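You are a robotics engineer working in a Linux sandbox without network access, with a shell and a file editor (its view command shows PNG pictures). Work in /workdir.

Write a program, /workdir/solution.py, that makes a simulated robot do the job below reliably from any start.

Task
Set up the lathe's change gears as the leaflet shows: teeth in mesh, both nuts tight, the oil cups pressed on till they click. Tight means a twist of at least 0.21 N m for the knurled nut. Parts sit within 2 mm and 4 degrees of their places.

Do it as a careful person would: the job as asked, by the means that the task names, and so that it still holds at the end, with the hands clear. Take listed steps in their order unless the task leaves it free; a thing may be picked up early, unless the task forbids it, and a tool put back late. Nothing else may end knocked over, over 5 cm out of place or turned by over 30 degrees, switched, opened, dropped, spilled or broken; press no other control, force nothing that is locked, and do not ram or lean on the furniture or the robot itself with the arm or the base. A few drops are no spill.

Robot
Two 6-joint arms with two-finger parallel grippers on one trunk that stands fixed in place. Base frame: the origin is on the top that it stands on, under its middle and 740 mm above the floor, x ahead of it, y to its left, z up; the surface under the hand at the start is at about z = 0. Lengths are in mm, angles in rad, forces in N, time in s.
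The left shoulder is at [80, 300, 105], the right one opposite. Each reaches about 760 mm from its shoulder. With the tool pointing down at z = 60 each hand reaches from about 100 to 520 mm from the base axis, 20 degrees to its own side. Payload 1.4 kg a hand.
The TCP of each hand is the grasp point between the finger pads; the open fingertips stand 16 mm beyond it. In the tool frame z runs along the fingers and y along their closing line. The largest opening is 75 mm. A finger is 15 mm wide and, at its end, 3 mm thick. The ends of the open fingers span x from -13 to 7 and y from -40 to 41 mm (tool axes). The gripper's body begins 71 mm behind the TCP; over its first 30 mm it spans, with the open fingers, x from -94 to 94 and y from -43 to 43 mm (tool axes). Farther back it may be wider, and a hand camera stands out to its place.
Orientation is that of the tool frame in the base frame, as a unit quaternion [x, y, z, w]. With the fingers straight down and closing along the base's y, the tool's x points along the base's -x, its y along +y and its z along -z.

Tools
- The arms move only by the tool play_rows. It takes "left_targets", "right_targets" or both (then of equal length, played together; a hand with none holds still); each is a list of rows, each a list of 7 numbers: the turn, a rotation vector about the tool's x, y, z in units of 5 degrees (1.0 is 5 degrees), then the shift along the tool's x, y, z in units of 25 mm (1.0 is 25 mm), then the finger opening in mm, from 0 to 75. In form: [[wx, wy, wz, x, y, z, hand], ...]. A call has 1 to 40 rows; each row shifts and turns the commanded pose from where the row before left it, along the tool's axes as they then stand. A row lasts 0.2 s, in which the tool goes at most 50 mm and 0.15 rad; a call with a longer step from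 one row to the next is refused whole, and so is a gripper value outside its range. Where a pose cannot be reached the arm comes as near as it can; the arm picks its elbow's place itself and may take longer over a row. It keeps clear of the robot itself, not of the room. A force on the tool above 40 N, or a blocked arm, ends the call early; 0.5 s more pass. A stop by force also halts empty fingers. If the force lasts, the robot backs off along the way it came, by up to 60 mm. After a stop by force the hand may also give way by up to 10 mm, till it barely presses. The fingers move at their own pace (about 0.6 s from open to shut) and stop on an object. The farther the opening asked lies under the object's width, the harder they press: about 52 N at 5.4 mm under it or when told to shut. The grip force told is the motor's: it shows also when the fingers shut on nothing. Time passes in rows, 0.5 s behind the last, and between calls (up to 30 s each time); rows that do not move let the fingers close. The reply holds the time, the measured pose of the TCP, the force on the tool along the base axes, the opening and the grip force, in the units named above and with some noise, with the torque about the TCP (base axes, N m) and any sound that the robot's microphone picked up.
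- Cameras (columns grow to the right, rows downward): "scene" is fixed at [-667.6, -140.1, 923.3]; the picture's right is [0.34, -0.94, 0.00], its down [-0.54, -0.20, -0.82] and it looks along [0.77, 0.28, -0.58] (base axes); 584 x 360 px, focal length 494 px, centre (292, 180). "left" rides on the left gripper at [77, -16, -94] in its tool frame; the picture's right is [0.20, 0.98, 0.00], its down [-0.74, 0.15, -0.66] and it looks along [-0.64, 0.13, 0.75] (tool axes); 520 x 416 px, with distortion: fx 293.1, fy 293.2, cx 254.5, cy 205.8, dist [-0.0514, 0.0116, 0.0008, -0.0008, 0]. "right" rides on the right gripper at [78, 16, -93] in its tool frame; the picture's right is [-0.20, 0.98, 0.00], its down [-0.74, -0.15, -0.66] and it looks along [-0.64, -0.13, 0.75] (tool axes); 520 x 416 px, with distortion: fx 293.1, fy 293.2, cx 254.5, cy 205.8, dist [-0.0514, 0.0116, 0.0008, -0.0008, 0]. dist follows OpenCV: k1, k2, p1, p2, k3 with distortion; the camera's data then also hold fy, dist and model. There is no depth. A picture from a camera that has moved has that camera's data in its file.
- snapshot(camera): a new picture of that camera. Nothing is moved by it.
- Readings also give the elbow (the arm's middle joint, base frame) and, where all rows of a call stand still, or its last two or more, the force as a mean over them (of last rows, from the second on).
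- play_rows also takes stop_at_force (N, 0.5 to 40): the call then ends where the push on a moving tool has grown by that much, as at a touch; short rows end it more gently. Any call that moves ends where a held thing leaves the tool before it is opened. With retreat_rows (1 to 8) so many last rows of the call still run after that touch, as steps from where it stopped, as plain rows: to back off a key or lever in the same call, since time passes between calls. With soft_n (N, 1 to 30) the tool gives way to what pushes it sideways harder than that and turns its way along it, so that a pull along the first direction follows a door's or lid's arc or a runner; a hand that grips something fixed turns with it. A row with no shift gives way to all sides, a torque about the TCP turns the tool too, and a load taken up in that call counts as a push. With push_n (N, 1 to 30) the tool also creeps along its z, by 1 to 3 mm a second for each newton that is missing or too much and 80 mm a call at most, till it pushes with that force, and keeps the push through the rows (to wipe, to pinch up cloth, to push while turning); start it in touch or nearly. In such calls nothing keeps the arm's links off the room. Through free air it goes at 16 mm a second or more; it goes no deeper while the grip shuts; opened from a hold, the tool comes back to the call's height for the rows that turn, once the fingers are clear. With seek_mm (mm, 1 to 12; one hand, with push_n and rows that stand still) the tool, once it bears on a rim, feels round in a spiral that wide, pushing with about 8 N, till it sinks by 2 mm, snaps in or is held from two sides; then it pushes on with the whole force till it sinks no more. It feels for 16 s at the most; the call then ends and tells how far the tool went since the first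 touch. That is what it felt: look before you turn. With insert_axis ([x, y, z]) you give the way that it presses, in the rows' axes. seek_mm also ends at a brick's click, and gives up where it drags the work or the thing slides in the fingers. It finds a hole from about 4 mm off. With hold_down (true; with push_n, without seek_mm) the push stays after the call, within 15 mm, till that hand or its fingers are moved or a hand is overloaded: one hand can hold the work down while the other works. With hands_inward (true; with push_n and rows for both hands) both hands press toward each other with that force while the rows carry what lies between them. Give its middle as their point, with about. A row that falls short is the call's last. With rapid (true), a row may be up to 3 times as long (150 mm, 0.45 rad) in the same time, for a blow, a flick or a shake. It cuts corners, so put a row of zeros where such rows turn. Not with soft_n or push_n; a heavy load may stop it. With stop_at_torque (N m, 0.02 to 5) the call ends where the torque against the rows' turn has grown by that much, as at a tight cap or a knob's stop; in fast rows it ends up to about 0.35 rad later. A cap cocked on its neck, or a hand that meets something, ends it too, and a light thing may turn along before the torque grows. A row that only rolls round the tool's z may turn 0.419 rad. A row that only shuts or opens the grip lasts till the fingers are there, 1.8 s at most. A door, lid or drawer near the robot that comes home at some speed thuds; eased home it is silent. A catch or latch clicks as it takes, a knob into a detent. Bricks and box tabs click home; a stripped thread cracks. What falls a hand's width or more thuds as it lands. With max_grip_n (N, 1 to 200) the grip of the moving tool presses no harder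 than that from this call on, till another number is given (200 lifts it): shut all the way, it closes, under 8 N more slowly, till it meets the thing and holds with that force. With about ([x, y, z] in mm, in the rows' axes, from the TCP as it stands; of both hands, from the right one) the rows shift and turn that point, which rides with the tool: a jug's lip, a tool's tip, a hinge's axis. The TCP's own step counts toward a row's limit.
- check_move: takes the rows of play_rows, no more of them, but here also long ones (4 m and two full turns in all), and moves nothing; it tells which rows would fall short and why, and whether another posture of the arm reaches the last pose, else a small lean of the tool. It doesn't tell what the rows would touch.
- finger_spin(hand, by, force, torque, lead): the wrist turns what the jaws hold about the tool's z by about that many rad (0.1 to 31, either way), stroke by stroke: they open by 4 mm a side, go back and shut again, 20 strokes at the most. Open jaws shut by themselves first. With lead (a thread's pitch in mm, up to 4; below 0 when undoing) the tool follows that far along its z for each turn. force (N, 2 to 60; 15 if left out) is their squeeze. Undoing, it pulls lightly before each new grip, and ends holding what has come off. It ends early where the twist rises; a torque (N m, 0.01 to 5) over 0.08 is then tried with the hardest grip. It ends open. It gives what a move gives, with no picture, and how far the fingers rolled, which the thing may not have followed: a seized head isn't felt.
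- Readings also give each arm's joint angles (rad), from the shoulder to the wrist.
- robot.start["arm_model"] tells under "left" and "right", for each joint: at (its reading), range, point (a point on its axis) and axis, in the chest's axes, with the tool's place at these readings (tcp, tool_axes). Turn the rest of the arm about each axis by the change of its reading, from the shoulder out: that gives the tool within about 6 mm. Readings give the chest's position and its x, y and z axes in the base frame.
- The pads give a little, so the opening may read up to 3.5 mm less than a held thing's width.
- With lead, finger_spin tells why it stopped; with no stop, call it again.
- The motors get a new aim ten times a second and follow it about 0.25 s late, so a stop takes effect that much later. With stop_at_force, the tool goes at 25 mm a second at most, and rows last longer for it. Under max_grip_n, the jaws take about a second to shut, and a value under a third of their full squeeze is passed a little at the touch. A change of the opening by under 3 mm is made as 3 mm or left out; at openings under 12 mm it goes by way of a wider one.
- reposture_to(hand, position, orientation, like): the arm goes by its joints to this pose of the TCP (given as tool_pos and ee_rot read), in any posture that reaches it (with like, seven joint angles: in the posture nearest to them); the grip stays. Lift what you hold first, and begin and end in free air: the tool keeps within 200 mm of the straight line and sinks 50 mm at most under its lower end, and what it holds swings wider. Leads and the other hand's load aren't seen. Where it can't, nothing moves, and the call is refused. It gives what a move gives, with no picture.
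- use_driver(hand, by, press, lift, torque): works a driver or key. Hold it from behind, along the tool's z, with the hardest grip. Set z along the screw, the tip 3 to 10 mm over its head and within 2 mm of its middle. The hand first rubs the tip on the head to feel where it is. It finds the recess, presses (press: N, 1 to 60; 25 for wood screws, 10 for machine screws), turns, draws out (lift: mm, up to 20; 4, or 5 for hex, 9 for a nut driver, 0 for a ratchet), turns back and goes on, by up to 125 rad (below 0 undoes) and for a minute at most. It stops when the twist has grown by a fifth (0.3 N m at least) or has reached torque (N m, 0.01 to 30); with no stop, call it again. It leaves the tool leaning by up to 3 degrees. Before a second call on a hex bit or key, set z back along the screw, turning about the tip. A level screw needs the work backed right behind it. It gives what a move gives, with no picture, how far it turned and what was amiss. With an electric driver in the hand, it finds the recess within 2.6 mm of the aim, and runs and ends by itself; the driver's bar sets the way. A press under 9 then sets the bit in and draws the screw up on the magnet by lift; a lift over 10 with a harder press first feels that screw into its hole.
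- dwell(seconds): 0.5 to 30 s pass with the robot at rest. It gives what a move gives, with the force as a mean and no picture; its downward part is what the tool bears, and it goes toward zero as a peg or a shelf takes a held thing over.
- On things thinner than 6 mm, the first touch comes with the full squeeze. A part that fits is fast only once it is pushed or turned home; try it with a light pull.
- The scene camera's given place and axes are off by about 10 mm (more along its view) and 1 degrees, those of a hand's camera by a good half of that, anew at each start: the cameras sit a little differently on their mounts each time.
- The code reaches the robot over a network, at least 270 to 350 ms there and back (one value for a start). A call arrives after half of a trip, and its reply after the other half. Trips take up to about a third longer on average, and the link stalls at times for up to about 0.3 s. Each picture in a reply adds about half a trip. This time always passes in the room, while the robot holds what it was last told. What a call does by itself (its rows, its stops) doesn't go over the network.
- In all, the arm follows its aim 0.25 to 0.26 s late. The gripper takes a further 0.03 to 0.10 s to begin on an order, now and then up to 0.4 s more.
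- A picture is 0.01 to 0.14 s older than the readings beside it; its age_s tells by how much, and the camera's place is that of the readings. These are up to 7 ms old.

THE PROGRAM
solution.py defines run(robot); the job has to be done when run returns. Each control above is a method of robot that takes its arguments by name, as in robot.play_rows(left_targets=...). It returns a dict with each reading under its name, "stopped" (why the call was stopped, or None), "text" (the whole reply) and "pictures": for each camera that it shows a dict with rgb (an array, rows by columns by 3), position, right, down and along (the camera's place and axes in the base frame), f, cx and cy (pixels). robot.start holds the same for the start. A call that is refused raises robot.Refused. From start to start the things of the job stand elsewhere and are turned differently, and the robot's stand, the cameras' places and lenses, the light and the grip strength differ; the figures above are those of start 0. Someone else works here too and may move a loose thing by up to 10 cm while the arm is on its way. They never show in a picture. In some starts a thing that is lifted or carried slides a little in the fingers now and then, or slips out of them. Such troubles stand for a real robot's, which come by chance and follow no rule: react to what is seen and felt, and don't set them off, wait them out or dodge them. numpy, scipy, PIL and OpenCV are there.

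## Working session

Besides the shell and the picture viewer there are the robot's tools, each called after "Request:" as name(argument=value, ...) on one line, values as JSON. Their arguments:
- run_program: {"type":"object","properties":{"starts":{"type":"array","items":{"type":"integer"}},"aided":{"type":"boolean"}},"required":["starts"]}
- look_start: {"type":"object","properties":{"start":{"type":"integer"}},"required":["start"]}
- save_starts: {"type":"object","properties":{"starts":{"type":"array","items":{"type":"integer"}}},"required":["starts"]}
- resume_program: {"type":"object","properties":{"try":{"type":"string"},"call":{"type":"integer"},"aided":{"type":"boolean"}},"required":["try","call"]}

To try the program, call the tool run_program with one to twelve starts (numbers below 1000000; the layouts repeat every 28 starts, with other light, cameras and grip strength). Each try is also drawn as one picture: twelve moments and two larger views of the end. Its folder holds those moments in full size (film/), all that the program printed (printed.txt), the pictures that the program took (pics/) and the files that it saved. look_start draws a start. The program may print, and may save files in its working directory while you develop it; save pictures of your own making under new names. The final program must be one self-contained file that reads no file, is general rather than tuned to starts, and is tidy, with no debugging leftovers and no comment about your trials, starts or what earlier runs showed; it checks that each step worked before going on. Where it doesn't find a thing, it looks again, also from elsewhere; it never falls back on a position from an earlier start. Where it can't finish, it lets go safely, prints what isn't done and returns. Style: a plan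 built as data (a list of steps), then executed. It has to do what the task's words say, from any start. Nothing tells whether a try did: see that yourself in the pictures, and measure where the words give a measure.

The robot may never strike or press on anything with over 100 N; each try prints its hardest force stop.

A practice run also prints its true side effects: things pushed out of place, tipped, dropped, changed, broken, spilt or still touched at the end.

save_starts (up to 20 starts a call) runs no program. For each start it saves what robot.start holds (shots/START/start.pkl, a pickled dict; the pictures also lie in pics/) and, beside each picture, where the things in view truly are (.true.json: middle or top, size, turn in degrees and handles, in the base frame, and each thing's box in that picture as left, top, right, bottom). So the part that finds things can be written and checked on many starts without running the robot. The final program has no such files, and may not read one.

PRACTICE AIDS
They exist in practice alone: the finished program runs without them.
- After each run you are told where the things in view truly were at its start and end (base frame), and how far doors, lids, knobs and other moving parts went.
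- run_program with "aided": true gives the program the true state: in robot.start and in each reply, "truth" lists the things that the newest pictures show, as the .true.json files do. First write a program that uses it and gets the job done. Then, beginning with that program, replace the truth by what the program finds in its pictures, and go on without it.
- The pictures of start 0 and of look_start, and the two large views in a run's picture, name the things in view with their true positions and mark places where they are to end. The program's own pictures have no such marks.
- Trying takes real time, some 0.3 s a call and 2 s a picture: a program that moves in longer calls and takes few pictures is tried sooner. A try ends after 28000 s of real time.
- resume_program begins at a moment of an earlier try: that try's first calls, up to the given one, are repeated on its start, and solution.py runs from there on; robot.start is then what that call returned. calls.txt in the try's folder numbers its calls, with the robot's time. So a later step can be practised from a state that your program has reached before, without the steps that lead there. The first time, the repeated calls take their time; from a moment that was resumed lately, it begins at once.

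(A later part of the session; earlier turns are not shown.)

```bash
cd /workdir && sed -n 1,72p src/03_picture.py; cat src/04_room.py src/05_belief.py
```

```text
# ---------------------------------------------------------------- pictures

# Ranges of log(red / green), log(blue / green) and log brightness, each less that of the wooden top.
COLOURS = {
    "teal": ((-2, -0.27), (0.08, 0.4), (-1.6, 0.5)),
    "blue": ((-2, -0.19), (0.29, 2), (-2.2, 0.5)),
    "red": ((0.4, 3), (0.03, 0.6), (-2, 0.5)),
    "fiber": ((0.11, 0.42), (-0.2, 0.13), (-2.2, 0.3)),
    "bronze": ((0.13, 0.8), (-3, -0.25), (-2.2, 1)),
    "brass": ((-0.08, 0.26), (-3, -0.25), (-2, 1)),
    "gleam": ((-0.08, 0.8), (-3, -0.17), (0.0, 2)),
    "steel": ((-0.24, -0.04), (0.11, 0.38), (-0.95, 1.5)),
    "black": ((-0.24, -0.02), (0.1, 0.44), (-4, -0.6)),
    "grey": ((-0.24, -0.02), (0.1, 0.44), (-4, -0.05)),
    "wood": ((-0.09, 0.1), (-0.16, 0.1), (-1.0, 0.5)),
    "white": ((-0.25, -0.04), (0.12, 0.5), (0.05, 2)),
}
WOOD = np.array([0.12, -0.25, 4.9])


def tints(rgb):
    logs = np.log(cv2.GaussianBlur(rgb.astype(np.float32), (0, 0), 1.0) + 6)
    return np.dstack([logs[..., 0] - logs[..., 1], logs[..., 2] - logs[..., 1], logs.mean(2)])


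def disc(width):
    return cv2.getStructuringElement(cv2.MORPH_ELLIPSE, (width, width))


def camera_of(data):
    """The pose that a picture reports for its camera."""
    axes = np.array([data["right"], data["down"], data["along"]]).T
    return pose(data["position"], Rotation.from_matrix(axes).as_matrix())


class Picture:
    """One picture, with the place of its camera and a mask of what is not hidden by the hand."""

    def __init__(self, data, camera):
        self.rgb, self.camera = np.asarray(data["rgb"]), camera
        self.focal = np.array([data["f"], data.get("fy", data["f"])])
        self.centre = np.array([data["cx"], data["cy"]])
        self.dist = np.array(data.get("dist", np.zeros(5)), float)
        self.clear = np.ones(self.rgb.shape[:2], bool)
        self.tints, self.wood, self.stains = tints(self.rgb), np.zeros(3), {}
        root = np.sqrt(self.rgb.astype(np.float32) + 4) * 22
        self.sharp, self.soft = (cv2.GaussianBlur(root, (0, 0), blur) for blur in (0.6, 1.2))

    @property
    def eye(self):
        return self.camera[:3, 3]

    def depth(self, points):
        return (points - self.eye) @ self.camera[:3, 2]

    def project(self, points):
        local = (np.atleast_2d(points) - self.eye) @ self.camera[:3, :3]
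        x, y = np.clip(local[:, :2] / np.maximum(local[:, 2:], 1), -2.5, 2.5).T
        k1, k2, p1, p2 = self.dist[:4]
        square = x * x + y * y
        scale = 1 + k1 * square + k2 * square ** 2
        return np.c_[x * scale + 2 * p1 * x * y + p2 * (square + 2 * x * x),
                     y * scale + 2 * p2 * x * y + p1 * (square + 2 * y * y)] * self.focal + self.centre

    def on_level(self, pixels, z):
        """Where the rays of these pixels meet a level plane; far off if they do not."""
        flat = (np.atleast_2d(pixels) - self.centre) / self.focal
        flat = cv2.undistortPoints(flat[None].astype(np.float64), np.eye(3), self.dist).reshape(-1, 2)
        rays = np.c_[flat, np.ones(len(flat))] @ self.camera[:3, :3].T
        return self.eye + rays * ((z - self.eye[2]) / np.minimum(rays[:, 2], -1e-3))[:, None]


# ---------------------------------------------------------------- room to move

def balls_along(start, end, radius):
    """A row of overlapping balls: x, y, z, radius."""
    count = int(np.linalg.norm(np.subtract(end, start)) / (1.3 * radius)) + 2
    return np.c_[np.linspace(start, end, count), np.full(count, radius)]


# Sections of a finger: z, half thickness, far edge, near edge.
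FINGER_SECTIONS = ((14, 1.8, -7, 7), (8, 2.3, -12, 8), (1, 2.7, -18, 9), (-7, 3.2, -24, 9), (-16, 4.5, -31, 9),
                   (-27, 6.5, -39, 9), (-40, 9, -49, 10), (-60, 13, -95, 10))
FINGER_BALLS = np.vstack([balls_along((far + half, half, z), (near - half, half, z), half)
                          for z, half, far, near in FINGER_SECTIONS])
BODY_BALLS = np.vstack([balls_along((-74, y, -92), (-5, y, -92), 23) for y in (-21, 21)]
                       + [balls_along((-44, 0, -115), (-44, 0, -185), 31)])
CAMERA_BALLS = np.vstack([[(85, 16, -103, 21)], balls_along((0, 0, -125), (72, 14, -118), 13)])


def hand_balls(gap, camera_side):
    """The hand in its own frame. Parts far from the fingertips are less sure, and so made larger."""
    finger = FINGER_BALLS + [0, gap / 2, 0, 0]
    balls = np.vstack([finger, finger * [1, -1, 1, 1], BODY_BALLS, CAMERA_BALLS * [1, camera_side, 1, 1]])
    balls[:, 3] += 0.05 * (14 - balls[:, 2])
    return balls


def placed(frame, balls):
    return np.c_[apply(frame, balls[:, :3]), balls[:, 3]]


@functools.cache
def thing_balls(kind):
    points = outline(kind, UP * 1000, teeth=False)[0][::2] if kind.slab else np.vstack(solids(kind))
    return np.c_[points, np.full(len(points), 2.0)]


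def blocks_of(kind, frame):
    """A thing as rounded blocks: the frame of the middle, then three half sides and the corner radius."""
    blocks = [(frame @ pose((x, 0, (top + bottom) / 2)), (0, 0, (top - bottom) / 2, radius))
              for x, radius, bottom, top, _ in kind.rounds if top > bottom]
    if kind.slab:
        bottom, top, (_, _, corner), (length, width, _) = kind.slab
        blocks.append((frame @ pose(UP * (top + bottom) / 2), (length - corner, width - corner, (top - bottom) / 2, corner)))
    return blocks


def rod(start, end, radius):
    """A round block from one point to another."""
    way = np.subtract(end, start)
    axes = Rotation.align_vectors([way], [UP])[0].as_matrix()
    return pose(np.add(start, end) / 2, axes), (0, 0, np.linalg.norm(way) / 2 + radius / 3, radius)


class Room:
    """Blocks to keep away from."""

    def __init__(self, blocks):
        self.inward = np.array([inverse(frame)[:3] for frame, _ in blocks])
        self.sizes = np.array([size for _, size in blocks], float)

    def clearance(self, balls):
        """The least distance between the balls and the blocks."""
        local = self.inward[:, :, :3] @ balls[:, :3].T + self.inward[:, :, 3:]
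        beyond = np.abs(local) - self.sizes[:, :3, None]
        sideways = np.hypot(*np.maximum(beyond[:, :2], 0).swapaxes(0, 1)) - self.sizes[:, 3:]
        return (np.hypot(np.maximum(sideways, 0), np.maximum(beyond[:, 2], 0)) - balls[:, 3]).min()


# ---------------------------------------------------------------- what is believed

class Belief:
    """One Kalman filter over the errors of both arms and the places of all things."""

    def __init__(self):
        self.mean, self.spread = np.zeros(0), np.zeros((0, 0))

    def add(self, sigmas):
        slot = slice(len(self.mean), len(self.mean) + len(sigmas))
        self.mean, self.spread = np.pad(self.mean, (0, len(sigmas))), np.pad(self.spread, (0, len(sigmas)))
        self.forget(slot, sigmas)
        return slot

    def forget(self, slot, sigmas):
        self.mean[slot] = self.spread[slot] = self.spread[:, slot] = 0
        self.spread[slot, slot] = np.diag(np.square(sigmas))

    def learn(self, slopes, noise, information, pull):
        shared = self.spread @ slopes.T
        gain = shared @ np.linalg.inv(np.eye(len(pull)) + information @ (slopes @ shared + noise))
        self.mean += gain @ pull
        self.spread -= gain @ information @ shared.T
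        self.spread = (self.spread + self.spread.T) / 2


class Thing:
    """A thing on the table, in a hand or on the plate."""

    RESTING = (0.003, 0.003, 0.2, 20, 20, 0.3)
    UNSURE = (0.003, 0.003, 0.3, 50, 50, 0.3)

    def __init__(self, belief, kind, frame, sigmas=RESTING):
        self.belief, self.kind, self.anchor = belief, kind, frame
        self.trust, self.seen_from, self.tried = 0.0, np.inf, []
        self.slot = belief.add(sigmas)

    @property
    def frame(self):
        return nudged(self.anchor, self.belief.mean[self.slot])

    def put(self, frame, sigmas=RESTING):
        self.anchor = frame
        self.belief.forget(self.slot, sigmas)
```

```bash
cd /workdir && cat src/06_arm.py
```

```text
# ---------------------------------------------------------------- one arm

class Failure(Exception):
    """A step did not work."""


class Stopped(Failure):
    """The robot ended a move early."""


class Arm:
    """An arm with its camera: where it truly is, and how to move it there."""

    FRICTION = np.array([0.0035, 0.0035, 0.0035, 0.0105, 0.008, 0.0075])        # rad, without load
    TRAIL = np.array([0, 0, 0, 0.6, 0.6, 0.6])      # rows by which a joint is slower than the first three
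    FINEST = np.array([0.001, 0.0015, 0.002, 0.002, 0.002, 0.004])
    PLAY = (0.002, 0.0025, 0.0025, 0.003, 0.003, 0.003)
    STIFFNESS = np.array([85, 85, 85, 42, 13, 15])      # N m / rad

    def __init__(self, robot, side, belief):
        self.robot, self.side, self.belief = robot, side, belief
        self.chain = Chain(robot.start["arm_model"][side], np.array(robot.start["chest position"]))
        self.offsets, self.play_slot = belief.add([0.015] * 3 + [0.05] * 3), belief.add(self.PLAY)
        self.sag, self.load_sag = belief.add([0.003, 0.005, 0.02, 0.02]), belief.add([0.003, 0.004, 0.01, 0.01])
        self.stand, self.wrist = belief.add([0.015] * 3 + [12] * 3), belief.add([0.04] * 3 + [4] * 3)
        self.held, self.in_hand, self.width = None, np.eye(4), 0.0
        # Whatever the joints' errors, the readings place the hand about right in the middle of its reach.
        middle = pose(self.chain.base * [1, 1, 0] + (330, 0, 60), hand_axes(0, 0))
        self.q = self.chain.joints(middle)
        belief.learn(self.slopes(middle[:3, 3])[3:], np.zeros((3, 3)), np.eye(3) / 4 ** 2, np.zeros(3))
        self.read(robot.start)
        self.command, self.push, self.opening = self.q.copy(), 0.0, min(self.gap, 75.0)
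        self.told_mount = inverse(self.chain.forward(self.q)) @ camera_of(robot.start["pictures"][side])
        self.mount, self.practised, self.resting, self.clicks = self.told_mount, False, False, 0
        self.rest_bearing, self.rest_height = self.bearing(self.tool[:3, 3]), max(self.tool[2, 3], 160)

    def read(self, reply):
        told = pose(reply[self.side + "_tool_pos"], Rotation.from_quat(reply[self.side + "_ee_rot"]).as_matrix())
        q = self.chain.joints(told)
        self.q = np.array(reply[self.side + "_joint angles"])[Chain.MOVING] if q is None else q
        self.gap, self.reply = reply[self.side + "_finger_gap"], reply

    # ---- where it truly is

    def torques(self, q):
        """What the arm's own weight and its load put on joints two to five (N m)."""
        tool, points, axes = self.chain.links(q)
        middles = np.array([points[1] + points[2], points[2] + points[3], 2 * points[4], points[5] + tool[:3, 3]]) / 2
        levers = np.cross(np.vstack([middles, tool[:3, 3]])[None] - points[1:5, None], UP * -0.0098)
        moments = np.einsum("jmk,jk->jm", levers, axes[1:5])
        carried = np.array([[1, 1, 0.5, 0.8], [0, 1, 0.5, 0.8], [0, 0, 0.5, 0.8], [0, 0, 0, 0.8]])
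        return (moments[:, :4] * carried).sum(1), moments[:, 4] * (self.held.kind.mass if self.held else 0)

    def bend(self, q):
        mean, (own, load) = self.belief.mean, self.torques(q)
        return mean[self.offsets] + np.r_[0, mean[self.sag] * own + mean[self.load_sag] * load, 0]

    def footing(self):
        foot = pose(self.chain.base)
        return twisted(foot, self.belief.mean[self.stand]) @ inverse(foot)

    def tool_at(self, q):
        return self.footing() @ twisted(self.chain.forward(q + self.bend(q)), self.belief.mean[self.wrist])

    @property
    def tool(self):
        return self.tool_at(self.q + self.belief.mean[self.play_slot])

    def joints_for(self, tool):
        """The readings at which the fingers truly stand at this pose; None if out of reach."""
        flange = inverse(self.footing()) @ tool @ inverse(twisted(np.eye(4), self.belief.mean[self.wrist]))
        bent = self.chain.joints(flange)
        return None if bent is None else bent - self.bend(bent - self.belief.mean[self.offsets])

    def slopes(self, origin):
        """How the hand's pose, taken about a point, changes with each number of the belief."""
        def screws(axes, points):
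            return np.vstack([axes.T, np.cross(axes, origin - points).T])

        def body(frame):
            return np.hstack([screws(frame[:3, :3].T, frame[:3, 3]), np.vstack([np.zeros((3, 3)), frame[:3, :3]])])
        _, points, axes = self.chain.links(self.q + self.bend(self.q))
        joints, (own, load) = screws(axes, points), self.torques(self.q)
        slopes = np.zeros((6, len(self.belief.mean)))
        slopes[:, self.offsets] = slopes[:, self.play_slot] = joints
        slopes[:, self.sag], slopes[:, self.load_sag] = joints[:, 1:5] * own, joints[:, 1:5] * load
        slopes[:, self.stand], slopes[:, self.wrist] = body(pose(self.chain.base)), body(self.tool)
        return slopes

    def balls(self, q, gap, loaded=True):
        """The hand, what it holds and the forearm, at these readings."""
        tool, points, axes = self.chain.links(q + self.bend(q))
        footing = self.footing()
        tool, points = footing @ twisted(tool, self.belief.mean[self.wrist]), apply(footing, points)
        parts = [placed(tool, hand_balls(gap, np.sign(self.mount[1, 3]))), balls_along(points[2], points[3], 45),
                 np.r_[points[4], 50][None]]
        if self.held and loaded:
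            parts.append(placed(tool @ self.in_hand, thing_balls(self.held.kind)))
        return np.vstack(parts)

    def blocks(self):
        """The whole arm as it stands, as something to keep away from."""
        tool, points, _ = self.chain.links(self.q)
        rods = [(points[1], points[2], 45), (points[2], points[3], 45), (points[4], apply(tool, (-44, 0, -60)), 60),
                apply(tool, [(-20, 0, -70), (0, 0, 5)]).tolist() + [45], apply(tool, [(0, 0, -120), (85, 0, -105)]).tolist() + [40]]
        return [rod(*each) for each in rods]

    def bearing(self, point):
        """The direction in which a point lies from the arm's base."""
        return np.arctan2(point[1] - self.chain.base[1], point[0] - self.chain.base[0])

    def distance(self, point):
        return np.linalg.norm(point[:2] - self.chain.base[:2])

    # ---- its camera

    def find_mount(self, data):
        """Learns from the fingers in a picture how the camera sits; tells whether they showed well."""
        mount, quality = find_mount(Picture(data, self.told_mount), self.gap)
        if quality > 0.5:
            self.mount = mount
        return quality > 0.5

    def snapshot(self):
        data = self.robot.snapshot(camera=self.side)["pictures"][self.side]
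        q = self.chain.joints(camera_of(data) @ inverse(self.told_mount))
        self.q = self.q if q is None else q
        return data

    def develop(self, data):
        picture = Picture(data, self.tool @ self.mount)
        mask_hand(picture, self.tool, self.gap)
        return picture

    # ---- moving

    def row(self, twist):
        return [float(value) for value in np.r_[twist[:3] / np.radians(5), twist[3:] / 25, self.opening]]

    def play(self, path, then_open=None, **options):
        """Commands a row for each set of joint angles, more where one is too far, and then an opening."""
        self.resting = False
        path = [self.command] + [q for start, end in zip([self.command, *path], path)
                                 for q in self.steps(start, end, 48, 0.147)]
        rows = [self.row(twist_between(self.chain.forward(a), self.chain.forward(b))) for a, b in zip(path, path[1:])]
        if then_open is not None:
            self.opening = float(np.clip(then_open, 0, 75))
            rows, path = rows + [self.row(np.zeros(6))], path + path[-1:]
        for first in range(0, len(rows), 40):
            try:
                self.read(self.robot.play_rows(**{self.side + "_targets": rows[first:first + 40]}, **options))
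            except self.robot.Refused as refusal:
                raise Failure(f"a move was refused: {refusal}") from refusal
            self.belief.forget(self.play_slot, self.PLAY)
            self.command = np.array(path[:first + 41][-1])
            self.clicks += len(re.findall("heard.*(snap|click)", self.reply["text"]))
            if self.reply["stopped"]:
                self.command, self.push = self.q.copy(), 0.0
                raise Stopped(self.reply["stopped"])

    def give(self, q, force):
        """How far the soft joints must be sent beyond q to press with a force (N, base axes)."""
        tool, points, axes = self.chain.links(q)
        return np.cross(axes, tool[:3, 3] - points) @ force / 1000 / self.STIFFNESS

    def bearing_down(self, q, push):
        """The same for carrying the load and pushing down."""
        return self.give(q, UP * ((9.8 * self.held.kind.mass if self.held else 0.0) - push))

    def dead_band(self, q):
        """By how much friction keeps each joint behind its command."""
        return self.FRICTION + 0.0022 * np.r_[0, np.abs(sum(self.torques(q))[:2]), 0, 0, 0]

    def steps(self, start, end, pace, swing):
        """Rows' worth of joint angles from one set to another, each at most pace mm and swing rad."""
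        tools = [self.chain.forward(q) for q in np.linspace(start, end, 5)]
        twists = np.array([twist_between(a, b) for a, b in zip(tools, tools[1:])]) * 4
        count = int(np.linalg.norm(twists.reshape(-1, 2, 3) / [[swing], [pace]], axis=2).max()) + 1
        return list(np.linspace(start, end, count + 1)[1:])

    def go(self, stations, pace=30.0, push=0.0, free=True, **options):
        """Moves through sets of joint angles, leading each joint by its friction; free tells that nothing is touched."""
        lead, aims, exact = np.zeros(6), [], pace < 25
        for start, end in zip([self.q, *stations], stations):
            lead = np.where(np.abs(end - start) > self.FINEST, np.sign(end - start), lead)
            path = self.steps(start, end, pace, min(0.14, pace / 120))
            beyond = lead * self.dead_band(end) + self.bearing_down(end, push)
            aims += [q + beyond + self.TRAIL * (path[0] - start) * exact for q in path]
        self.push = push
        self.play(aims + [stations[-1] + beyond], **options)
        if free:
            self.track_command(stations[-1] - self.q, lead, exact)

    def lean(self, q, push):
        """Presses down with a force (N) on what the hand touches at these joint angles."""
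        self.push = push
        self.play([q + self.bearing_down(q, push)] * 2)

    def track_command(self, shortfall, lead, exact):
        """What friction does not explain of a shortfall shows that the command is not where it was thought to be."""
        doubt = (np.where(lead, 0.35, 1.3) * self.dead_band(self.q) + 0.003) * (1 if exact else 2.5)
        self.command -= shortfall - np.clip(shortfall, -doubt, doubt) * (1 - 0.3 * np.abs(lead) * exact)

    def within_reach(self, tool, margin=0.03):
        """The readings for a pose, or None if it is too near the arm's limits."""
        q = self.joints_for(tool)
        return q if self.chain.margin(q) >= margin else None

    def reach(self, tool):
        q = self.within_reach(tool, 0.0)
        if q is None:
            raise Failure(f"the {self.side} hand cannot reach {np.round(tool[:3, 3])}")
        return q

    def line(self, end, start=None):
        """Joint angles along a straight line of the hand."""
        start = self.tool if start is None else start
        twist = nudge_between(start, end)
        count = int(max(np.linalg.norm(twist[3:]) / 25, np.linalg.norm(twist[:3]) / 0.2)) + 1
        return [self.reach(nudged(start, twist * (k + 1) / count)) for k in range(count)]

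    def settle(self, tool, within, height_within):
        """Nudges the hand until it stands at a pose, urging on the joints that stick."""
        urge = np.zeros(6)
        for attempt in range(5):
            miss = nudge_between(self.tool_at(self.q), tool) * [30, 30, 15, 1, 1, within / height_within]
            if np.linalg.norm(miss) < within * (1 + 0.15 * attempt):
                break
            before, goal = self.q, self.reach(tool)
            self.go([goal + urge], pace=6.0)
            stuck = (np.abs(self.q - before) < 0.3 * np.abs(goal - before)) & (np.abs(goal - self.q) > self.FINEST)
            urge = stuck * (urge + (0.1 * self.dead_band(goal) + 0.001) * np.sign(goal - before))

    @property
    def holds(self):
        """Whether the fingers are shut on something as wide as what they went for."""
        return self.opening == 0 and -4 < self.gap - self.width < 2.5

    def release(self, opening):
        """Stops pushing and opens the fingers."""
        self.push = 0.0
        self.play([self.q], then_open=opening)
```

```bash
cd /workdir && cat src/07_bench.py
```

```text
# ---------------------------------------------------------------- the bench and what is seen on it

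@dataclass
class Sighting:
    merit: float
    kind: Kind
    frame: np.ndarray


def gap_between(first, second):
    """The level distance between the middles of two things or sightings."""
    return np.linalg.norm((apply(first.frame, first.kind.middle) - apply(second.frame, second.kind.middle))[:2])


def footprint(thing):
    """The middles and the radius of circles that a thing or a sighting covers on the table."""
    kind = thing.kind
    if not lies(thing.frame):
        return apply(thing.frame, [kind.middle])[:, :2], kind.girth
    radius = min(kind.rounds[-1][1], kind.height / 2)
    return apply(thing.frame, np.outer(np.linspace(radius, kind.height - radius, 3), UP))[:, :2], radius


def overlap(first, second):
    """By how much two things or sightings would be in each other's way."""
    (these, this), (those, that) = footprint(first), footprint(second)
    return this + that - np.linalg.norm(these[:, None] - those, axis=2).min()


class Bench:
    """The arms and the things, kept up to date from pictures."""

    FIT_NOISE = spread_of(0.002, 0.002, 0.15, 0.25)
    SIGHT = 450.0       # how far from a hand's camera parts are sought
    TRUSTED = 0.3
    SPOTS = grid(np.arange(-100, 701, 20), np.arange(-700, 701, 20), 0)

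    def __init__(self, robot, wanted):
        self.robot, self.belief, self.wanted = robot, Belief(), list(wanted)
        self.arms = [Arm(robot, side, self.belief) for side in ("left", "right")]
        self.main = self.plate = self.rack = self.last_known = None
        self.loose, self.fitted, self.fixtures = [], [], [(MAST, np.eye(4))]
        self.toppled, self.searches = set(), 0      # the kinds of which a part may lie on its side; searches in vain
        self.woods = {"scene": [], "left": [], "right": []}
        self.bare = np.zeros((41, 71), np.uint8)    # the spots at which the wooden top has been seen

    @property
    def helper(self):
        return self.arms[self.main is self.arms[0]]

    def standing(self, but=None):
        """Kind and frame of the things that stay where they are."""
        plate = [] if self.plate in (None, but) else [(PLATE, self.plate.frame)]
        return plate + [(kind, self.plate.frame @ place) for kind, place in self.fitted] + self.fixtures

    def carried(self, but=None):
        return [(arm.held.kind, arm.tool @ arm.in_hand) for arm in self.arms if arm.held not in (None, but)]

    def shapes(self, but=None):
        """Kind and frame of every known thing that is not in a hand."""
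        loose = [(thing.kind, thing.frame) for thing in self.loose if thing is not but and thing.trust > self.TRUSTED]
        ribs = [(RIB, upright(*thing.frame[:2, 3], 0, yaw_of(self.rack))) for thing in self.loose
                if thing.kind is WASHER and self.on_rack(thing.frame[:3, 3])]
        return self.standing(but) + loose + ribs

    def candidates(self, kind):
        things = [thing for thing in self.loose if thing.kind is kind and thing.trust > self.TRUSTED]
        return sorted(things, key=lambda thing: -thing.trust)

    def lose(self, kind, point):
        """Notes that a part went missing near a point, and may have fallen over."""
        self.last_known = point * [1, 1, 0]
        self.toppled.add(kind)

    def at_stud(self, point):
        return min(np.linalg.norm((apply(self.plate.frame, (x, 0, 0)) - point)[:2]) for x in STUDS.values()) < 12

    def on_rack(self, point):
        return (np.abs(apply(inverse(self.rack), point)[:2]) < (165, 38)).all()

    def table_spots(self):
        """The spots that lie well inside the top's edge, each with whether it has been seen bare."""
        bare = cv2.erode(self.bare, disc(3)).ravel() > 0
        edge = cv2.convexHull(self.SPOTS[bare, :2].astype(np.float32))
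        return [(spot, seen) for spot, seen in zip(self.SPOTS, bare)
                if edge is not None and cv2.pointPolygonTest(edge, spot[:2].tolist(), True) > 45]

    def level_for(self, kind, point):
        """The height of what a part lies on at this place."""
        if (np.abs(apply(inverse(self.plate.frame), point)[:2]) < (108, 52)).all():
            return PLATE.slab[1]
        return RACK_TOP if kind in (BAR, WASHER) and self.on_rack(point) else 0.0

    # ---- pictures

    def look(self, arm):
        """A picture from a hand's camera, or from the scene camera if there is no arm."""
        if arm:
            picture = arm.develop(arm.snapshot())
        else:
            data = self.robot.snapshot(camera="scene")["pictures"]["scene"]
            picture = Picture(data, camera_of(data))
        for other in self.arms:
            points = other.chain.links(other.q)[1]
            foot = points[0] * [1, 1, 0]
            picture.cover_balls(balls_along(foot, points[1], 40))
            picture.cover([foot + grid((-45, 45), (-112, 112), 4)], grow=2)
            if other is not arm:
                picture.cover_balls(np.vstack([other.balls(other.q, other.gap), balls_along(points[1], points[2], 45)]))
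        woods, tint = self.woods[arm.side if arm else "scene"], picture.wood_tint()
        woods += [] if tint is None else [tint]
        picture.wood = np.median(woods, axis=0) if woods else WOOD
        return picture

    @staticmethod
    def in_front(picture, kind, frame, shapes):
        """Those of the shapes that may hide some of a thing."""
        def off_sight(other, place):
            way = frame[:3, 3] - picture.eye
            share = np.clip((place[:3, 3] - picture.eye) @ way / (way @ way), 0, 1)
            return np.linalg.norm(place[:3, 3] - picture.eye - share * way) - other.radius - other.height
        return [shape for shape in shapes if off_sight(*shape) < kind.radius]

    def share_in_view(self, picture, kind, frame, shapes):
        middle = apply(frame, kind.middle)
        points = 0.7 * apply(frame, np.vstack(solids(kind))) + 0.3 * middle
        shown = picture.shows(points)
        for other, place in self.in_front(picture, kind, frame, shapes):
            shown &= ~hides(other, place, points, picture.eye, 0.5)
        return shown.mean()

    # ---- finding parts

    def guesses(self, picture, kind):
        """Scores and frames of what has a kind's colour and silhouette."""
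        if kind is BAR:
            frame, score = vote_bar([picture], upright(*picture.eye[:2]), self.SIGHT)
            return [(score, self.rested(picture, kind, shifted(frame, UP * RACK_TOP)))]
        found = []
        for frame in blots(picture, kind, self.SIGHT):
            found.append(match(picture, kind, self.rested(picture, kind, frame), kind.radius / 2 + 6))
            if kind in self.toppled and kind in ROLLING and np.linalg.norm(frame[:3, 3] - picture.eye) < 360:
                found += self.lying_guesses(picture, kind, frame)
        return found

    def lying_guesses(self, picture, kind, blot):
        """The same for a part on its side; of one whose ends look alike, with its top toward the main arm."""
        def attempt(heading):
            frame = shifted(laid(kind, blot[:3, 3], heading), UP * 2)
            frame = shifted(frame, UP * (kind.middle[2] - apply(frame, kind.middle)[2]))
            return match(picture, kind, self.rested(picture, kind, frame), kind.height / 3 + 6)
        turns = np.arange(-4, 12 if kind is BUSHING else 4) + 0.5
        rough = sorted(map(attempt, self.main.bearing(blot[:3, 3]) + np.pi + turns * np.pi / 8), key=lambda each: -each[0])
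        return [max([first] + [attempt(pointing(first[1]) + more) for more in (0.13, -0.13)], key=lambda each: each[0])
                for first in rough[:4] if first[0] > 0.3]

    def rested(self, picture, kind, frame):
        """The frame slid along the line of sight until the thing lies on something."""
        middle = apply(frame, kind.middle)
        rise = middle[2] - underside(kind, frame) if lies(frame) else kind.middle[2]
        for level in (PLATE.slab[1], RACK_TOP, 0.0):
            place = picture.on_level(picture.project(middle), level + rise)[0]
            if self.level_for(kind, place) == level:
                break
        return shifted(frame, place - middle)

    def sightings(self, picture):
        """The wanted parts that a picture shows; of two in one place, the likelier."""
        found, kept, solid = [], [], self.standing() + self.carried()
        for kind in set(self.wanted):
            for score, frame in self.guesses(picture, kind):
                if (score > 0.3 and not self.at_stud(apply(frame, kind.middle))
                        and self.share_in_view(picture, kind, frame, solid) > 0.6):
                    fit = fit_thing(picture, kind, frame, spread_of(0.01, 0.15 if lies(frame) else 0.05, 4, 1), (4, 3, 2, 2),
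                                    self.in_front(picture, kind, frame, solid))
                    if lies(frame):
                        score, frame = 0.9 * score, laid(kind, apply(frame, kind.middle), pointing(fit.frame), underside(kind, frame))
                    found.append(Sighting(score * fit.quality * min(fit.count / 25, 1), kind, frame))
        for sighting in sorted(found, key=lambda each: -each.merit):
            if sighting.merit > (0.35 if lies(sighting.frame) else 0.22) and not any(overlap(sighting, other) > 4 for other in kept):
                kept.append(sighting)
        return kept

    def review(self, picture):
        """Brings the loose parts up to date with a picture; returns those that it shows."""
        unseen, seen, near = list(self.loose), [], np.linalg.norm(self.SPOTS - picture.eye, axis=1) < 600
        self.bare |= (near & (picture.sample("wood", self.SPOTS) > 0.5)).reshape(self.bare.shape)
        for sighting in self.sightings(picture):
            distance = np.linalg.norm(sighting.frame[:3, 3] - picture.eye)
            near = [thing for thing in unseen if thing.kind is sighting.kind
                    and gap_between(thing, sighting) < 10 + 0.04 * max(distance, thing.seen_from)]
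            thing = min(near, key=lambda each: gap_between(each, sighting), default=None)
            if thing:
                unseen.remove(thing)
            elif sighting.merit < 0.45 and any(other.trust > 0.6 and gap_between(other, sighting) < other.kind.radius + 5
                                               for other in unseen):
                continue
            else:
                thing = Thing(self.belief, sighting.kind, sighting.frame)
            if distance < max(1.2 * thing.seen_from, 220):
                reverse = thing.kind in (SPACER, CUP) and thing.frame[:3, 2] @ sighting.frame[:3, 2] < -0.5
                thing.put(end_for_end(thing.kind, sighting.frame) if reverse else sighting.frame)
                thing.seen_from = distance
            thing.trust = min(thing.trust + sighting.merit * min(1, 350 / distance), 1.5)
            seen.append(thing)
        for thing in unseen:
            distance = np.linalg.norm(thing.frame[:3, 3] - picture.eye)
            if any(overlap(thing, other) > 8 for other in seen):
                thing.trust -= 200 / distance
            elif distance < 420 and self.share_in_view(picture, thing.kind, thing.frame,
                                                       self.shapes(thing) + self.carried()) > 0.9:
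                thing.trust -= (200 / distance) ** 2
        self.loose = seen + [thing for thing in unseen if thing.trust > 0]
        return seen

    # ---- measuring

    def expectation(self, arm, thing):
        """How a thing's place in the camera's view depends on the belief, and how unsure it is."""
        slopes = -arm.slopes(thing.frame[:3, 3])
        slopes[:, thing.slot] = np.eye(6)
        return slopes, slopes @ self.belief.spread @ slopes.T + self.FIT_NOISE

    def learn(self, arm, picture, thing, fit):
        sight = thing.frame[:3, 3] - picture.eye
        along = np.r_[0, 0, 0, sight * np.linalg.norm(sight) * 0.15 / (picture.focal[0] * thing.kind.radius)]
        self.belief.learn(self.expectation(arm, thing)[0], self.FIT_NOISE + np.outer(along, along), fit.information,
                          fit.information @ nudge_between(thing.frame, fit.frame) + fit.pull)
        picture.camera = arm.tool @ arm.mount

    def fit(self, arm, picture, thing, starts, reaches):
        others = self.in_front(picture, thing.kind, starts[0], self.shapes(thing) + self.carried())
        return fit_best(picture, thing.kind, starts, self.expectation(arm, thing)[1], reaches, others)

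    def measure_part(self, arm, picture, thing):
        """Learns exactly where a part is that a review has just shown; tells whether its edges agreed."""
        starts = [thing.frame @ pose((slide, 0, 0)) for slide in ((0, 4, -4, 8, -8) if thing.kind.slab else (0,))]
        fit = self.fit(arm, picture, thing, starts, (8, 5, 3, 2, 2))
        if fit.quality > 0.45 and thing.kind.teeth:
            thing.put(thing.frame @ upright(0, 0, 0, yaw_of(inverse(thing.frame) @ fit.frame)))
        if fit.quality > 0.45:
            self.learn(arm, picture, thing, fit)
            if thing.kind is CUP and CUP in self.toppled and self.wrong_way_round(picture, thing.frame):
                thing.put(end_for_end(CUP, thing.frame))
        return fit.quality > 0.45

    @staticmethod
    def wrong_way_round(picture, frame):
        """Whether a cup shows its dark bore where its top should be, or its top where the bore should."""
        facing = unit(apply(inverse(frame), picture.eye) - CUP.middle)[2]
        middle, rim = (apply(frame, np.vstack([ring(0, radius, CUP.height if facing > 0 else 1, np.arange(12) * np.pi / 6)[0]
                                               for radius in radii])) for radii in ((1, 2, 3), (5, 6)))
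        if abs(facing) < 0.35 or not picture.shows(np.vstack([middle, rim])).all():
            return False
        return (np.percentile(picture.brightness(middle), 25) - np.median(picture.brightness(rim)) < -0.6) == (facing > 0)

    def measure_plate(self, arm, picture):
        """Learns from the plate where it is expected; tells whether it was there."""
        frame = self.plate.frame
        around = [shifted(frame, direction(way) * 7) for way in np.arange(4) * np.pi / 2]
        for starts, reaches in (([frame], (5, 3, 2, 2)), ([frame, *around], (16, 12, 8, 5, 3, 2, 2))):
            fit = self.fit(arm, picture, self.plate, starts, reaches)
            if fit.count < 20:
                break
            if fit.quality > 0.52 + 9 / fit.count:
                self.learn(arm, picture, self.plate, fit)
                return True
        return False

    def ways_round(self, frame):
        """A frame of the plate and the reverse one with the same studs; once that is settled, only the right one."""
        ways = [frame, frame @ upright(2 * STUDS["B"], 0, 0, np.pi)]
        return [max(ways, key=lambda way: way[:3, 0] @ self.plate.frame[:3, 0])] if self.main else ways

    def recognise_plate(self, arm, picture):
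        """Seeks the plate near where it is expected; tells whether it was found, and for sure which way round."""
        frame, score = vote_plate([picture], self.plate.frame, 120)
        leans = [pose(rotation=turn(lean)) for lean in 0.06 * np.array([(0, 0, 0), (1, 0, 0), (-1, 0, 0), (0, 1, 0), (0, -1, 0)])]
        for _ in range(4):
            starts = [way @ lean for way in self.ways_round(frame) for lean in leans]
            frame = self.fit(arm, picture, self.plate, starts, (16, 12, 8, 5, 3, 2, 2)).frame
        fits = [self.fit(arm, picture, self.plate, [way], (8, 5, 3, 2, 2)) for way in self.ways_round(frame)]
        *others, fit = sorted(fits, key=lambda each: each.quality)
        if score < 0.2 or fit.count < 80 or fit.quality < max([0.55] + [other.quality + 0.1 for other in others]):
            return False
        if self.main in (None, arm):
            self.plate.put(upright(*fit.frame[:2, 3], 0, yaw_of(fit.frame)), Thing.UNSURE)
        self.learn(arm, picture, self.plate, fit)
        return True

    def measure_held(self, arm, picture):
        """Learns how a part sits in the fingers. Returns how far it has slid in them; None if it does not show well."""
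        def shows(points):
            local = apply(inverse(tool), points)
            return picture.shows(points) | before_fingers(local, arm.mount[:3, 3], arm.gap) & picture.frames(points)
        tool, kind = arm.tool, arm.held.kind
        frame, pads = tool @ arm.in_hand, tool[:3, 1]
        lever = adjoint(shifted(tool @ pose((0, 0, 10)), -frame[:3, 3]))
        spread = lever @ np.diag(np.square([0.008, 0.012, 0.008, 2 if kind.slab else 0.8, 0.4, 0.6])) @ lever.T
        fit = fit_best(picture, kind, [frame], spread, (6, 4, 3, 2, 2), shows=shows)
        if fit.quality < 0.85:
            across = unit(np.cross(pads, apply(frame, kind.middle) - picture.eye))
            starts = [shifted(frame, across * aside + np.cross(across, pads) * deeper)
                      for aside in np.arange(-12, 13, 3) for deeper in (0, -5, 5)]
            other = fit_best(picture, kind, starts, spread, (6, 4, 3, 2, 2), shows=shows)
            moved = abs((other.frame - fit.frame)[:3, 3] @ across) > 2
            fit = other if other.quality > fit.quality + (0.08 if moved else 0.2) else fit
        if fit.quality < 0.45:
            return None
        arm.in_hand = inverse(tool) @ fit.frame
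        return np.linalg.norm((fit.frame - frame)[:3, 3])

    def height_on_stud(self, picture, kind, axis, lowest, highest):
        """How high a picture shows a part on a stud's axis; None if it does not show it there."""
        others, fits = self.standing() + self.carried(), []
        for height in np.arange(lowest, highest, 2.5):
            frame = axis @ upright(0, 0, height)
            points = 0.8 * apply(frame, np.vstack(solids(kind))) + 0.2 * apply(frame, kind.middle)
            if picture.sample(kind.colour, points).sum() > 0.3 * picture.shows(points).sum():
                fits.append(fit_thing(picture, kind, frame, spread_of(0.01, 0.01, 0.3, 2), (4, 3, 2, 2), others))
        best = max(fits, key=lambda fit: fit.quality * fit.count / (fit.count + 10), default=None)
        return (inverse(axis) @ best.frame)[2, 3] if best and best.quality > 0.5 else None
```

```bash
cd /workdir && cat src/08_route.py src/09_survey.py
```

```text
# ---------------------------------------------------------------- ways through the room

class Router:
    """Finds clear ways for one arm among the things as they now stand."""

    LEVEL = 118.0       # nothing but the leaflet and the robot stands as high
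    # Ways to get up there within the arm's reach: lean outward (rad) and shift outward (mm).
    EXITS = ((0, 0), (0.15, 0), (0, -50), (0.3, 0), (0, 50), (0.15, -110), (0.5, 0), (0.15, 90), (0.3, -200), (0.4, 130))

    def __init__(self, bench, arm, but=None, alone=False):
        self.arm = arm
        blocks = [block for shape in bench.shapes(but) for block in blocks_of(*shape)]
        for other in bench.arms:
            blocks += [] if other is arm else stand_blocks(other) + ([] if alone else other.blocks())
        self.room, self.body = Room(blocks), Room(stand_blocks(arm) + TRUNK)
        self.doubt = 0 if arm.practised else 12

    def clearance(self, q, gap, loaded=True):
        """How far the arm keeps from the things, the table and the robot's own keep-out zone."""
        balls = self.arm.balls(q, gap, loaded)
        wide = placed(self.arm.chain.forward(q), hand_balls(75, np.sign(self.arm.mount[1, 3])))
        large = balls[balls[:, 3] > 5]
        return min(self.room.clearance(balls), (large[:, 2] - large[:, 3]).min() + 6, self.body.clearance(wide) + 5)

    def clear(self, stations, gap, margin):
        return all(self.clearance(q, gap) >= margin for q in stations)

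    def lowest(self, q, gap):
        balls = self.arm.balls(q, gap)
        return (balls[:, 2] - balls[:, 3]).min()

    def exits(self, q, gap):
        """Up to three clear ways from q to the travelling level, the plainest first."""
        arm, tool, found = self.arm, self.arm.tool_at(q), []
        rise = self.LEVEL + self.doubt - self.lowest(q, gap)
        if rise < 3:
            return [[q]]
        margin = min(5, self.clearance(q, gap) - 1)
        outward, knee = direction(arm.bearing(tool[:3, 3])), shifted(tool, UP * min(rise / 2, 15))
        for lean, shift in self.EXITS:
            top = nudged(tool, np.r_[np.cross(outward, UP) * lean, outward * shift + UP * (rise + 30 * lean)])
            if arm.within_reach(top) is not None:
                with contextlib.suppress(Failure):
                    way = [q] + (arm.line(knee, tool) if arm.within_reach(knee) is not None else [])
                    way += arm.line(top, arm.tool_at(way[-1]))
                    if self.clear(way[1:], gap, margin):
                        found.append(way)
            if len(found) == 3:
                break
        return found

    def crossing(self, stations, gap):
        """Whether the joints may sweep from station to station at the travelling level."""
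        margin = min(10 + self.doubt, self.clearance(stations[0], gap) - 1, self.clearance(stations[-1], gap) - 1)
        for start, end in zip(stations, stations[1:]):
            count = int(np.abs((end - start) * [500, 400, 300, 200, 200, 120]).max() / 20) + 1
            for q in np.linspace(start, end, count + 1)[1:]:
                if self.clearance(q, gap) < margin or self.lowest(q, gap) < self.LEVEL - 10:
                    return False
        return True

    def detours(self, start, end):
        """Stations between two others: none, or with the hand drawn in and up."""
        yield []
        for radius, z, tilt in ((210, 200, 0.35), (155, 190, 0.2), (150, 175, 0.05)):
            for shares in ((0.5,), (0, 1)):
                bearings = [self.arm.chain.signs[0] * (start[0] + (end[0] - start[0]) * share) for share in shares]
                stations = [self.arm.within_reach(lookout(self.arm, bearing, radius, z, tilt)) for bearing in bearings]
                yield stations if all(q is not None for q in stations) else []

    def route(self, goal, gap):
        """Stations from where the arm is to the goal; None if there is no clear way."""
        arm, end = self.arm, self.arm.tool_at(goal)
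        if np.linalg.norm((end - arm.tool)[:2, 3]) < 50 and np.abs(goal - arm.q).max() < 0.7:
            with contextlib.suppress(Failure):
                way = arm.line(end)
                if self.clear(way, gap, min(5, self.clearance(arm.q, gap) - 1, self.clearance(goal, gap) - 1)):
                    return way
        ways = list(itertools.product(self.exits(arm.q, gap), self.exits(goal, gap)))
        for choices in zip(*(self.detours(out[-1], back[-1]) for out, back in ways)):
            for (out, back), vias in zip(ways, choices):
                if self.crossing([out[-1], *vias, back[-1]], gap):
                    return out[1:] + vias + back[::-1]
        return None

    def travel(self, tools, margin=4.0):
        """Goes to the first of these poses that has a clear way to it; tells whether one had."""
        gap = max(self.arm.gap, self.arm.opening)
        for tool in tools:
            goal = self.arm.within_reach(tool)
            if goal is not None and self.clearance(goal, gap) >= margin + self.doubt:
                way = self.route(goal, gap)
                if way:
                    self.arm.go(way)
                    return True
        return False


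def stand_blocks(arm):
    foot = arm.chain.base * [1, 1, 0]
    return [(pose(foot + UP * 75), (0, 0, 75, 63)), (pose(foot + UP * 4), (38, 105, 4, 0))]


TRUNK = [(pose(UP * 75), (0, 0, 75, 42))]


def views(arm, point, distance, turns=(0, 0.4, -0.4, 0.8, -0.8, 1.3, -1.3), tilts=(0.22, 0.05, 0.45, 0.7, 0.95, -0.25)):
    """Poses from which the hand's camera sees a point in front of its fingers."""
    for turned, tilt in sorted(itertools.product(turns, tilts),
                               key=lambda pair: turns.index(pair[0]) + tilts.index(pair[1])):
        axes = hand_axes(arm.bearing(point) + turned, tilt)
        yield pose(point - axes[:, 2] * distance, axes)


def lookout(arm, bearing, radius, z, tilt):
    return pose(arm.chain.base * [1, 1, 0] + direction(bearing) * radius + UP * z, hand_axes(bearing, tilt))


# ---------------------------------------------------------------- getting to know the bench

def inward(arm):
    """The sense of turning that takes an arm toward the other."""
    return -np.sign(arm.chain.base[1])


def rest(bench, arm, bearing=None):
    """Draws the hand up and in over its own base."""
    bearing = arm.rest_bearing if bearing is None else bearing
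    poses = [lookout(arm, bearing, radius, arm.rest_height, tilt) for radius in (150, 200) for tilt in (0.1, 0.4, 0.8)]
    arm.resting = Router(bench, arm).travel(poses, margin=-10)


def find_plate(bench):
    """Finds the plate from afar, and makes the arm that is nearer to it the main one. Returns its pictures."""
    for turned in (0, 0.6, 1.2, 1.8):
        for arm in bench.arms:
            arm.opening = 0.0
            rest(bench, arm, arm.rest_bearing + inward(arm) * turned)
        frame, score = vote_plate([bench.look(arm) for arm in [None, *bench.arms]], pose((300, 0, 0)), 450)
        if score > 0.4:
            bench.plate = Thing(bench.belief, PLATE, frame, Thing.UNSURE)
            arm = min(bench.arms, key=lambda each: each.distance(frame[:3, 3]))
            pictures = practise(bench, arm)
            if arm.practised:
                bench.main = arm
                return pictures
            bench.plate = None
    raise Failure("the gear plate was not found")


def practise(bench, arm):
    """Looks at the plate from several sides to learn the arm's errors; returns the pictures that showed it."""
    arm.opening, pictures, cameras = 0.0, [], []
    for turned, distance in ((0, 165), (0.7, 145), (-0.7, 145), (0, 130), (0.35, 200), (-0.35, 240), (0, 300), (0.5, 300)):
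        poses = views(arm, apply(bench.plate.frame, PLATE.middle), distance, turns=(turned, turned / 2))
        if len(pictures) < 4 and Router(bench, arm).travel(poses):
            picture = bench.look(arm)
            if pictures and bench.measure_plate(arm, picture) or bench.recognise_plate(arm, picture):
                pictures.append(picture)
                cameras.append(inverse(bench.plate.frame) @ picture.camera)
    for picture, camera in zip(pictures, cameras):
        picture.camera = bench.plate.frame @ camera
    arm.practised = len(pictures) >= 2
    return pictures


def find_rack_and_leaflet(bench, pictures):
    """Places the rack by the bar that lies on it, and the leaflet that stands behind it."""
    middle = bench.plate.frame[:3, 3]
    bar, score = vote_bar(pictures, upright(*middle[:2]), 300)
    if score < 0.4:
        return False
    if apply(inverse(bar), middle)[1] > 0:
        bar = bar @ upright(0, 0, 0, np.pi)
    leaflet = vote_leaflet(pictures, bar @ pose((0, 100, 0)))[0]
    bench.rack = bar @ pose((52, 0, 0))
    bench.fixtures += [(LEAFLET, leaflet @ LEAFLET_LEAN), (RACK, bench.rack)]
    return True


def take_turn(bench, arm):
    """Gets the other arm out of the way and this one ready; tells whether it is."""
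    for other in bench.arms:
        if other is not arm and not other.resting:
            rest(bench, other)
    if not arm.practised:
        practise(bench, arm)
    return arm.practised


def look_round(bench, arm):
    """Takes a picture and learns from all that it shows; returns it, and the loose parts in it."""
    picture = bench.look(arm)
    bench.measure_plate(arm, picture)
    return picture, bench.review(picture)


def sweep(arm, radius, tilt, bearings):
    """For each bearing, poses that look outward over the table."""
    for bearing in bearings:
        yield arm, [lookout(arm, bearing * inward(arm), radius + farther, z, tilt + lean)
                    for z in (155, 180) for farther in (0, 40, -60, -110) for lean in (0, 0.15, 0.3)]


def near_sweep(arm, shift=0.0):
    return sweep(arm, 130, 0.02, np.array((-0.7, -0.1, 0.5, 1.1, 1.7, 2.2)) + shift)


def survey(bench):
    """Finds the plate, the rack and the leaflet, and the parts that lie near."""
    for arm in bench.arms:
        if not any(arm.find_mount(data) for data in itertools.chain([bench.robot.start["pictures"][arm.side]],
                                                                    (arm.snapshot() for _ in range(2)))):
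            print(f"The {arm.side} fingers do not show well in their camera.")
    pictures = find_plate(bench)
    for arm, poses in near_sweep(bench.main):
        if Router(bench, arm).travel(poses):
            pictures.append(bench.look(arm))
            bench.measure_plate(arm, pictures[-1])
    if not find_rack_and_leaflet(bench, pictures):
        raise Failure("the tie bar was not found on its rack")
    for picture in pictures:
        bench.review(picture)


def visit(bench, arm, poses):
    """Looks round from the first of these poses that the arm can get to."""
    if take_turn(bench, arm):
        arm.opening = 0.0
        if Router(bench, arm).travel(poses):
            look_round(bench, arm)


def search_places(bench):
    """Arms, each with poses to look from, that together cover the table; other poses after each search in vain."""
    main, helper, shift = bench.main, bench.helper, wrap(0.19 * bench.searches, 0.5)
    bearings = np.array((1.9, 1.4, 0.9, 0.4, -0.1, -0.6)) + shift
    yield from sweep(main, 300, 0.25, bearings)
    yield from near_sweep(main, shift)
    for point in apply(bench.plate.frame, [(x, y, 0) for x in (-110, 0, 110) for y in (-75, 75)]):
        turned = 0.7 * np.sign(wrap(main.bearing(bench.plate.frame[:3, 3]) - main.bearing(point))) + 2 * shift
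        yield main, views(main, point, 140, turns=(turned, turned / 2, 0), tilts=(-0.1, 0.1, 0.3, 0.5, 0.7))
    yield from sweep(main, 440, 0.55, bearings[1:] + 0.2)
    yield from near_sweep(helper, shift)
    yield from sweep(helper, 300, 0.25, bearings[:4])


def search(bench, kind):
    """The parts of a kind. Looks round where one went missing, and everywhere if none is known."""
    main, point, bench.last_known = bench.main, bench.last_known, None
    enough = min(len(bench.candidates(kind)) + 1, bench.wanted.count(kind))
    for turned in () if point is None else (0, 0.9, -0.9):
        if len(bench.candidates(kind)) < enough:
            visit(bench, main, views(main, point, 150, turns=(turned, turned / 2)))
    for arm, poses in search_places(bench):
        if not bench.candidates(kind):
            visit(bench, arm, poses)
    if not bench.candidates(kind):
        bench.toppled.add(kind)
        bench.searches += 1
        raise Failure(f"no {kind.name} was found")
    return bench.candidates(kind)
```

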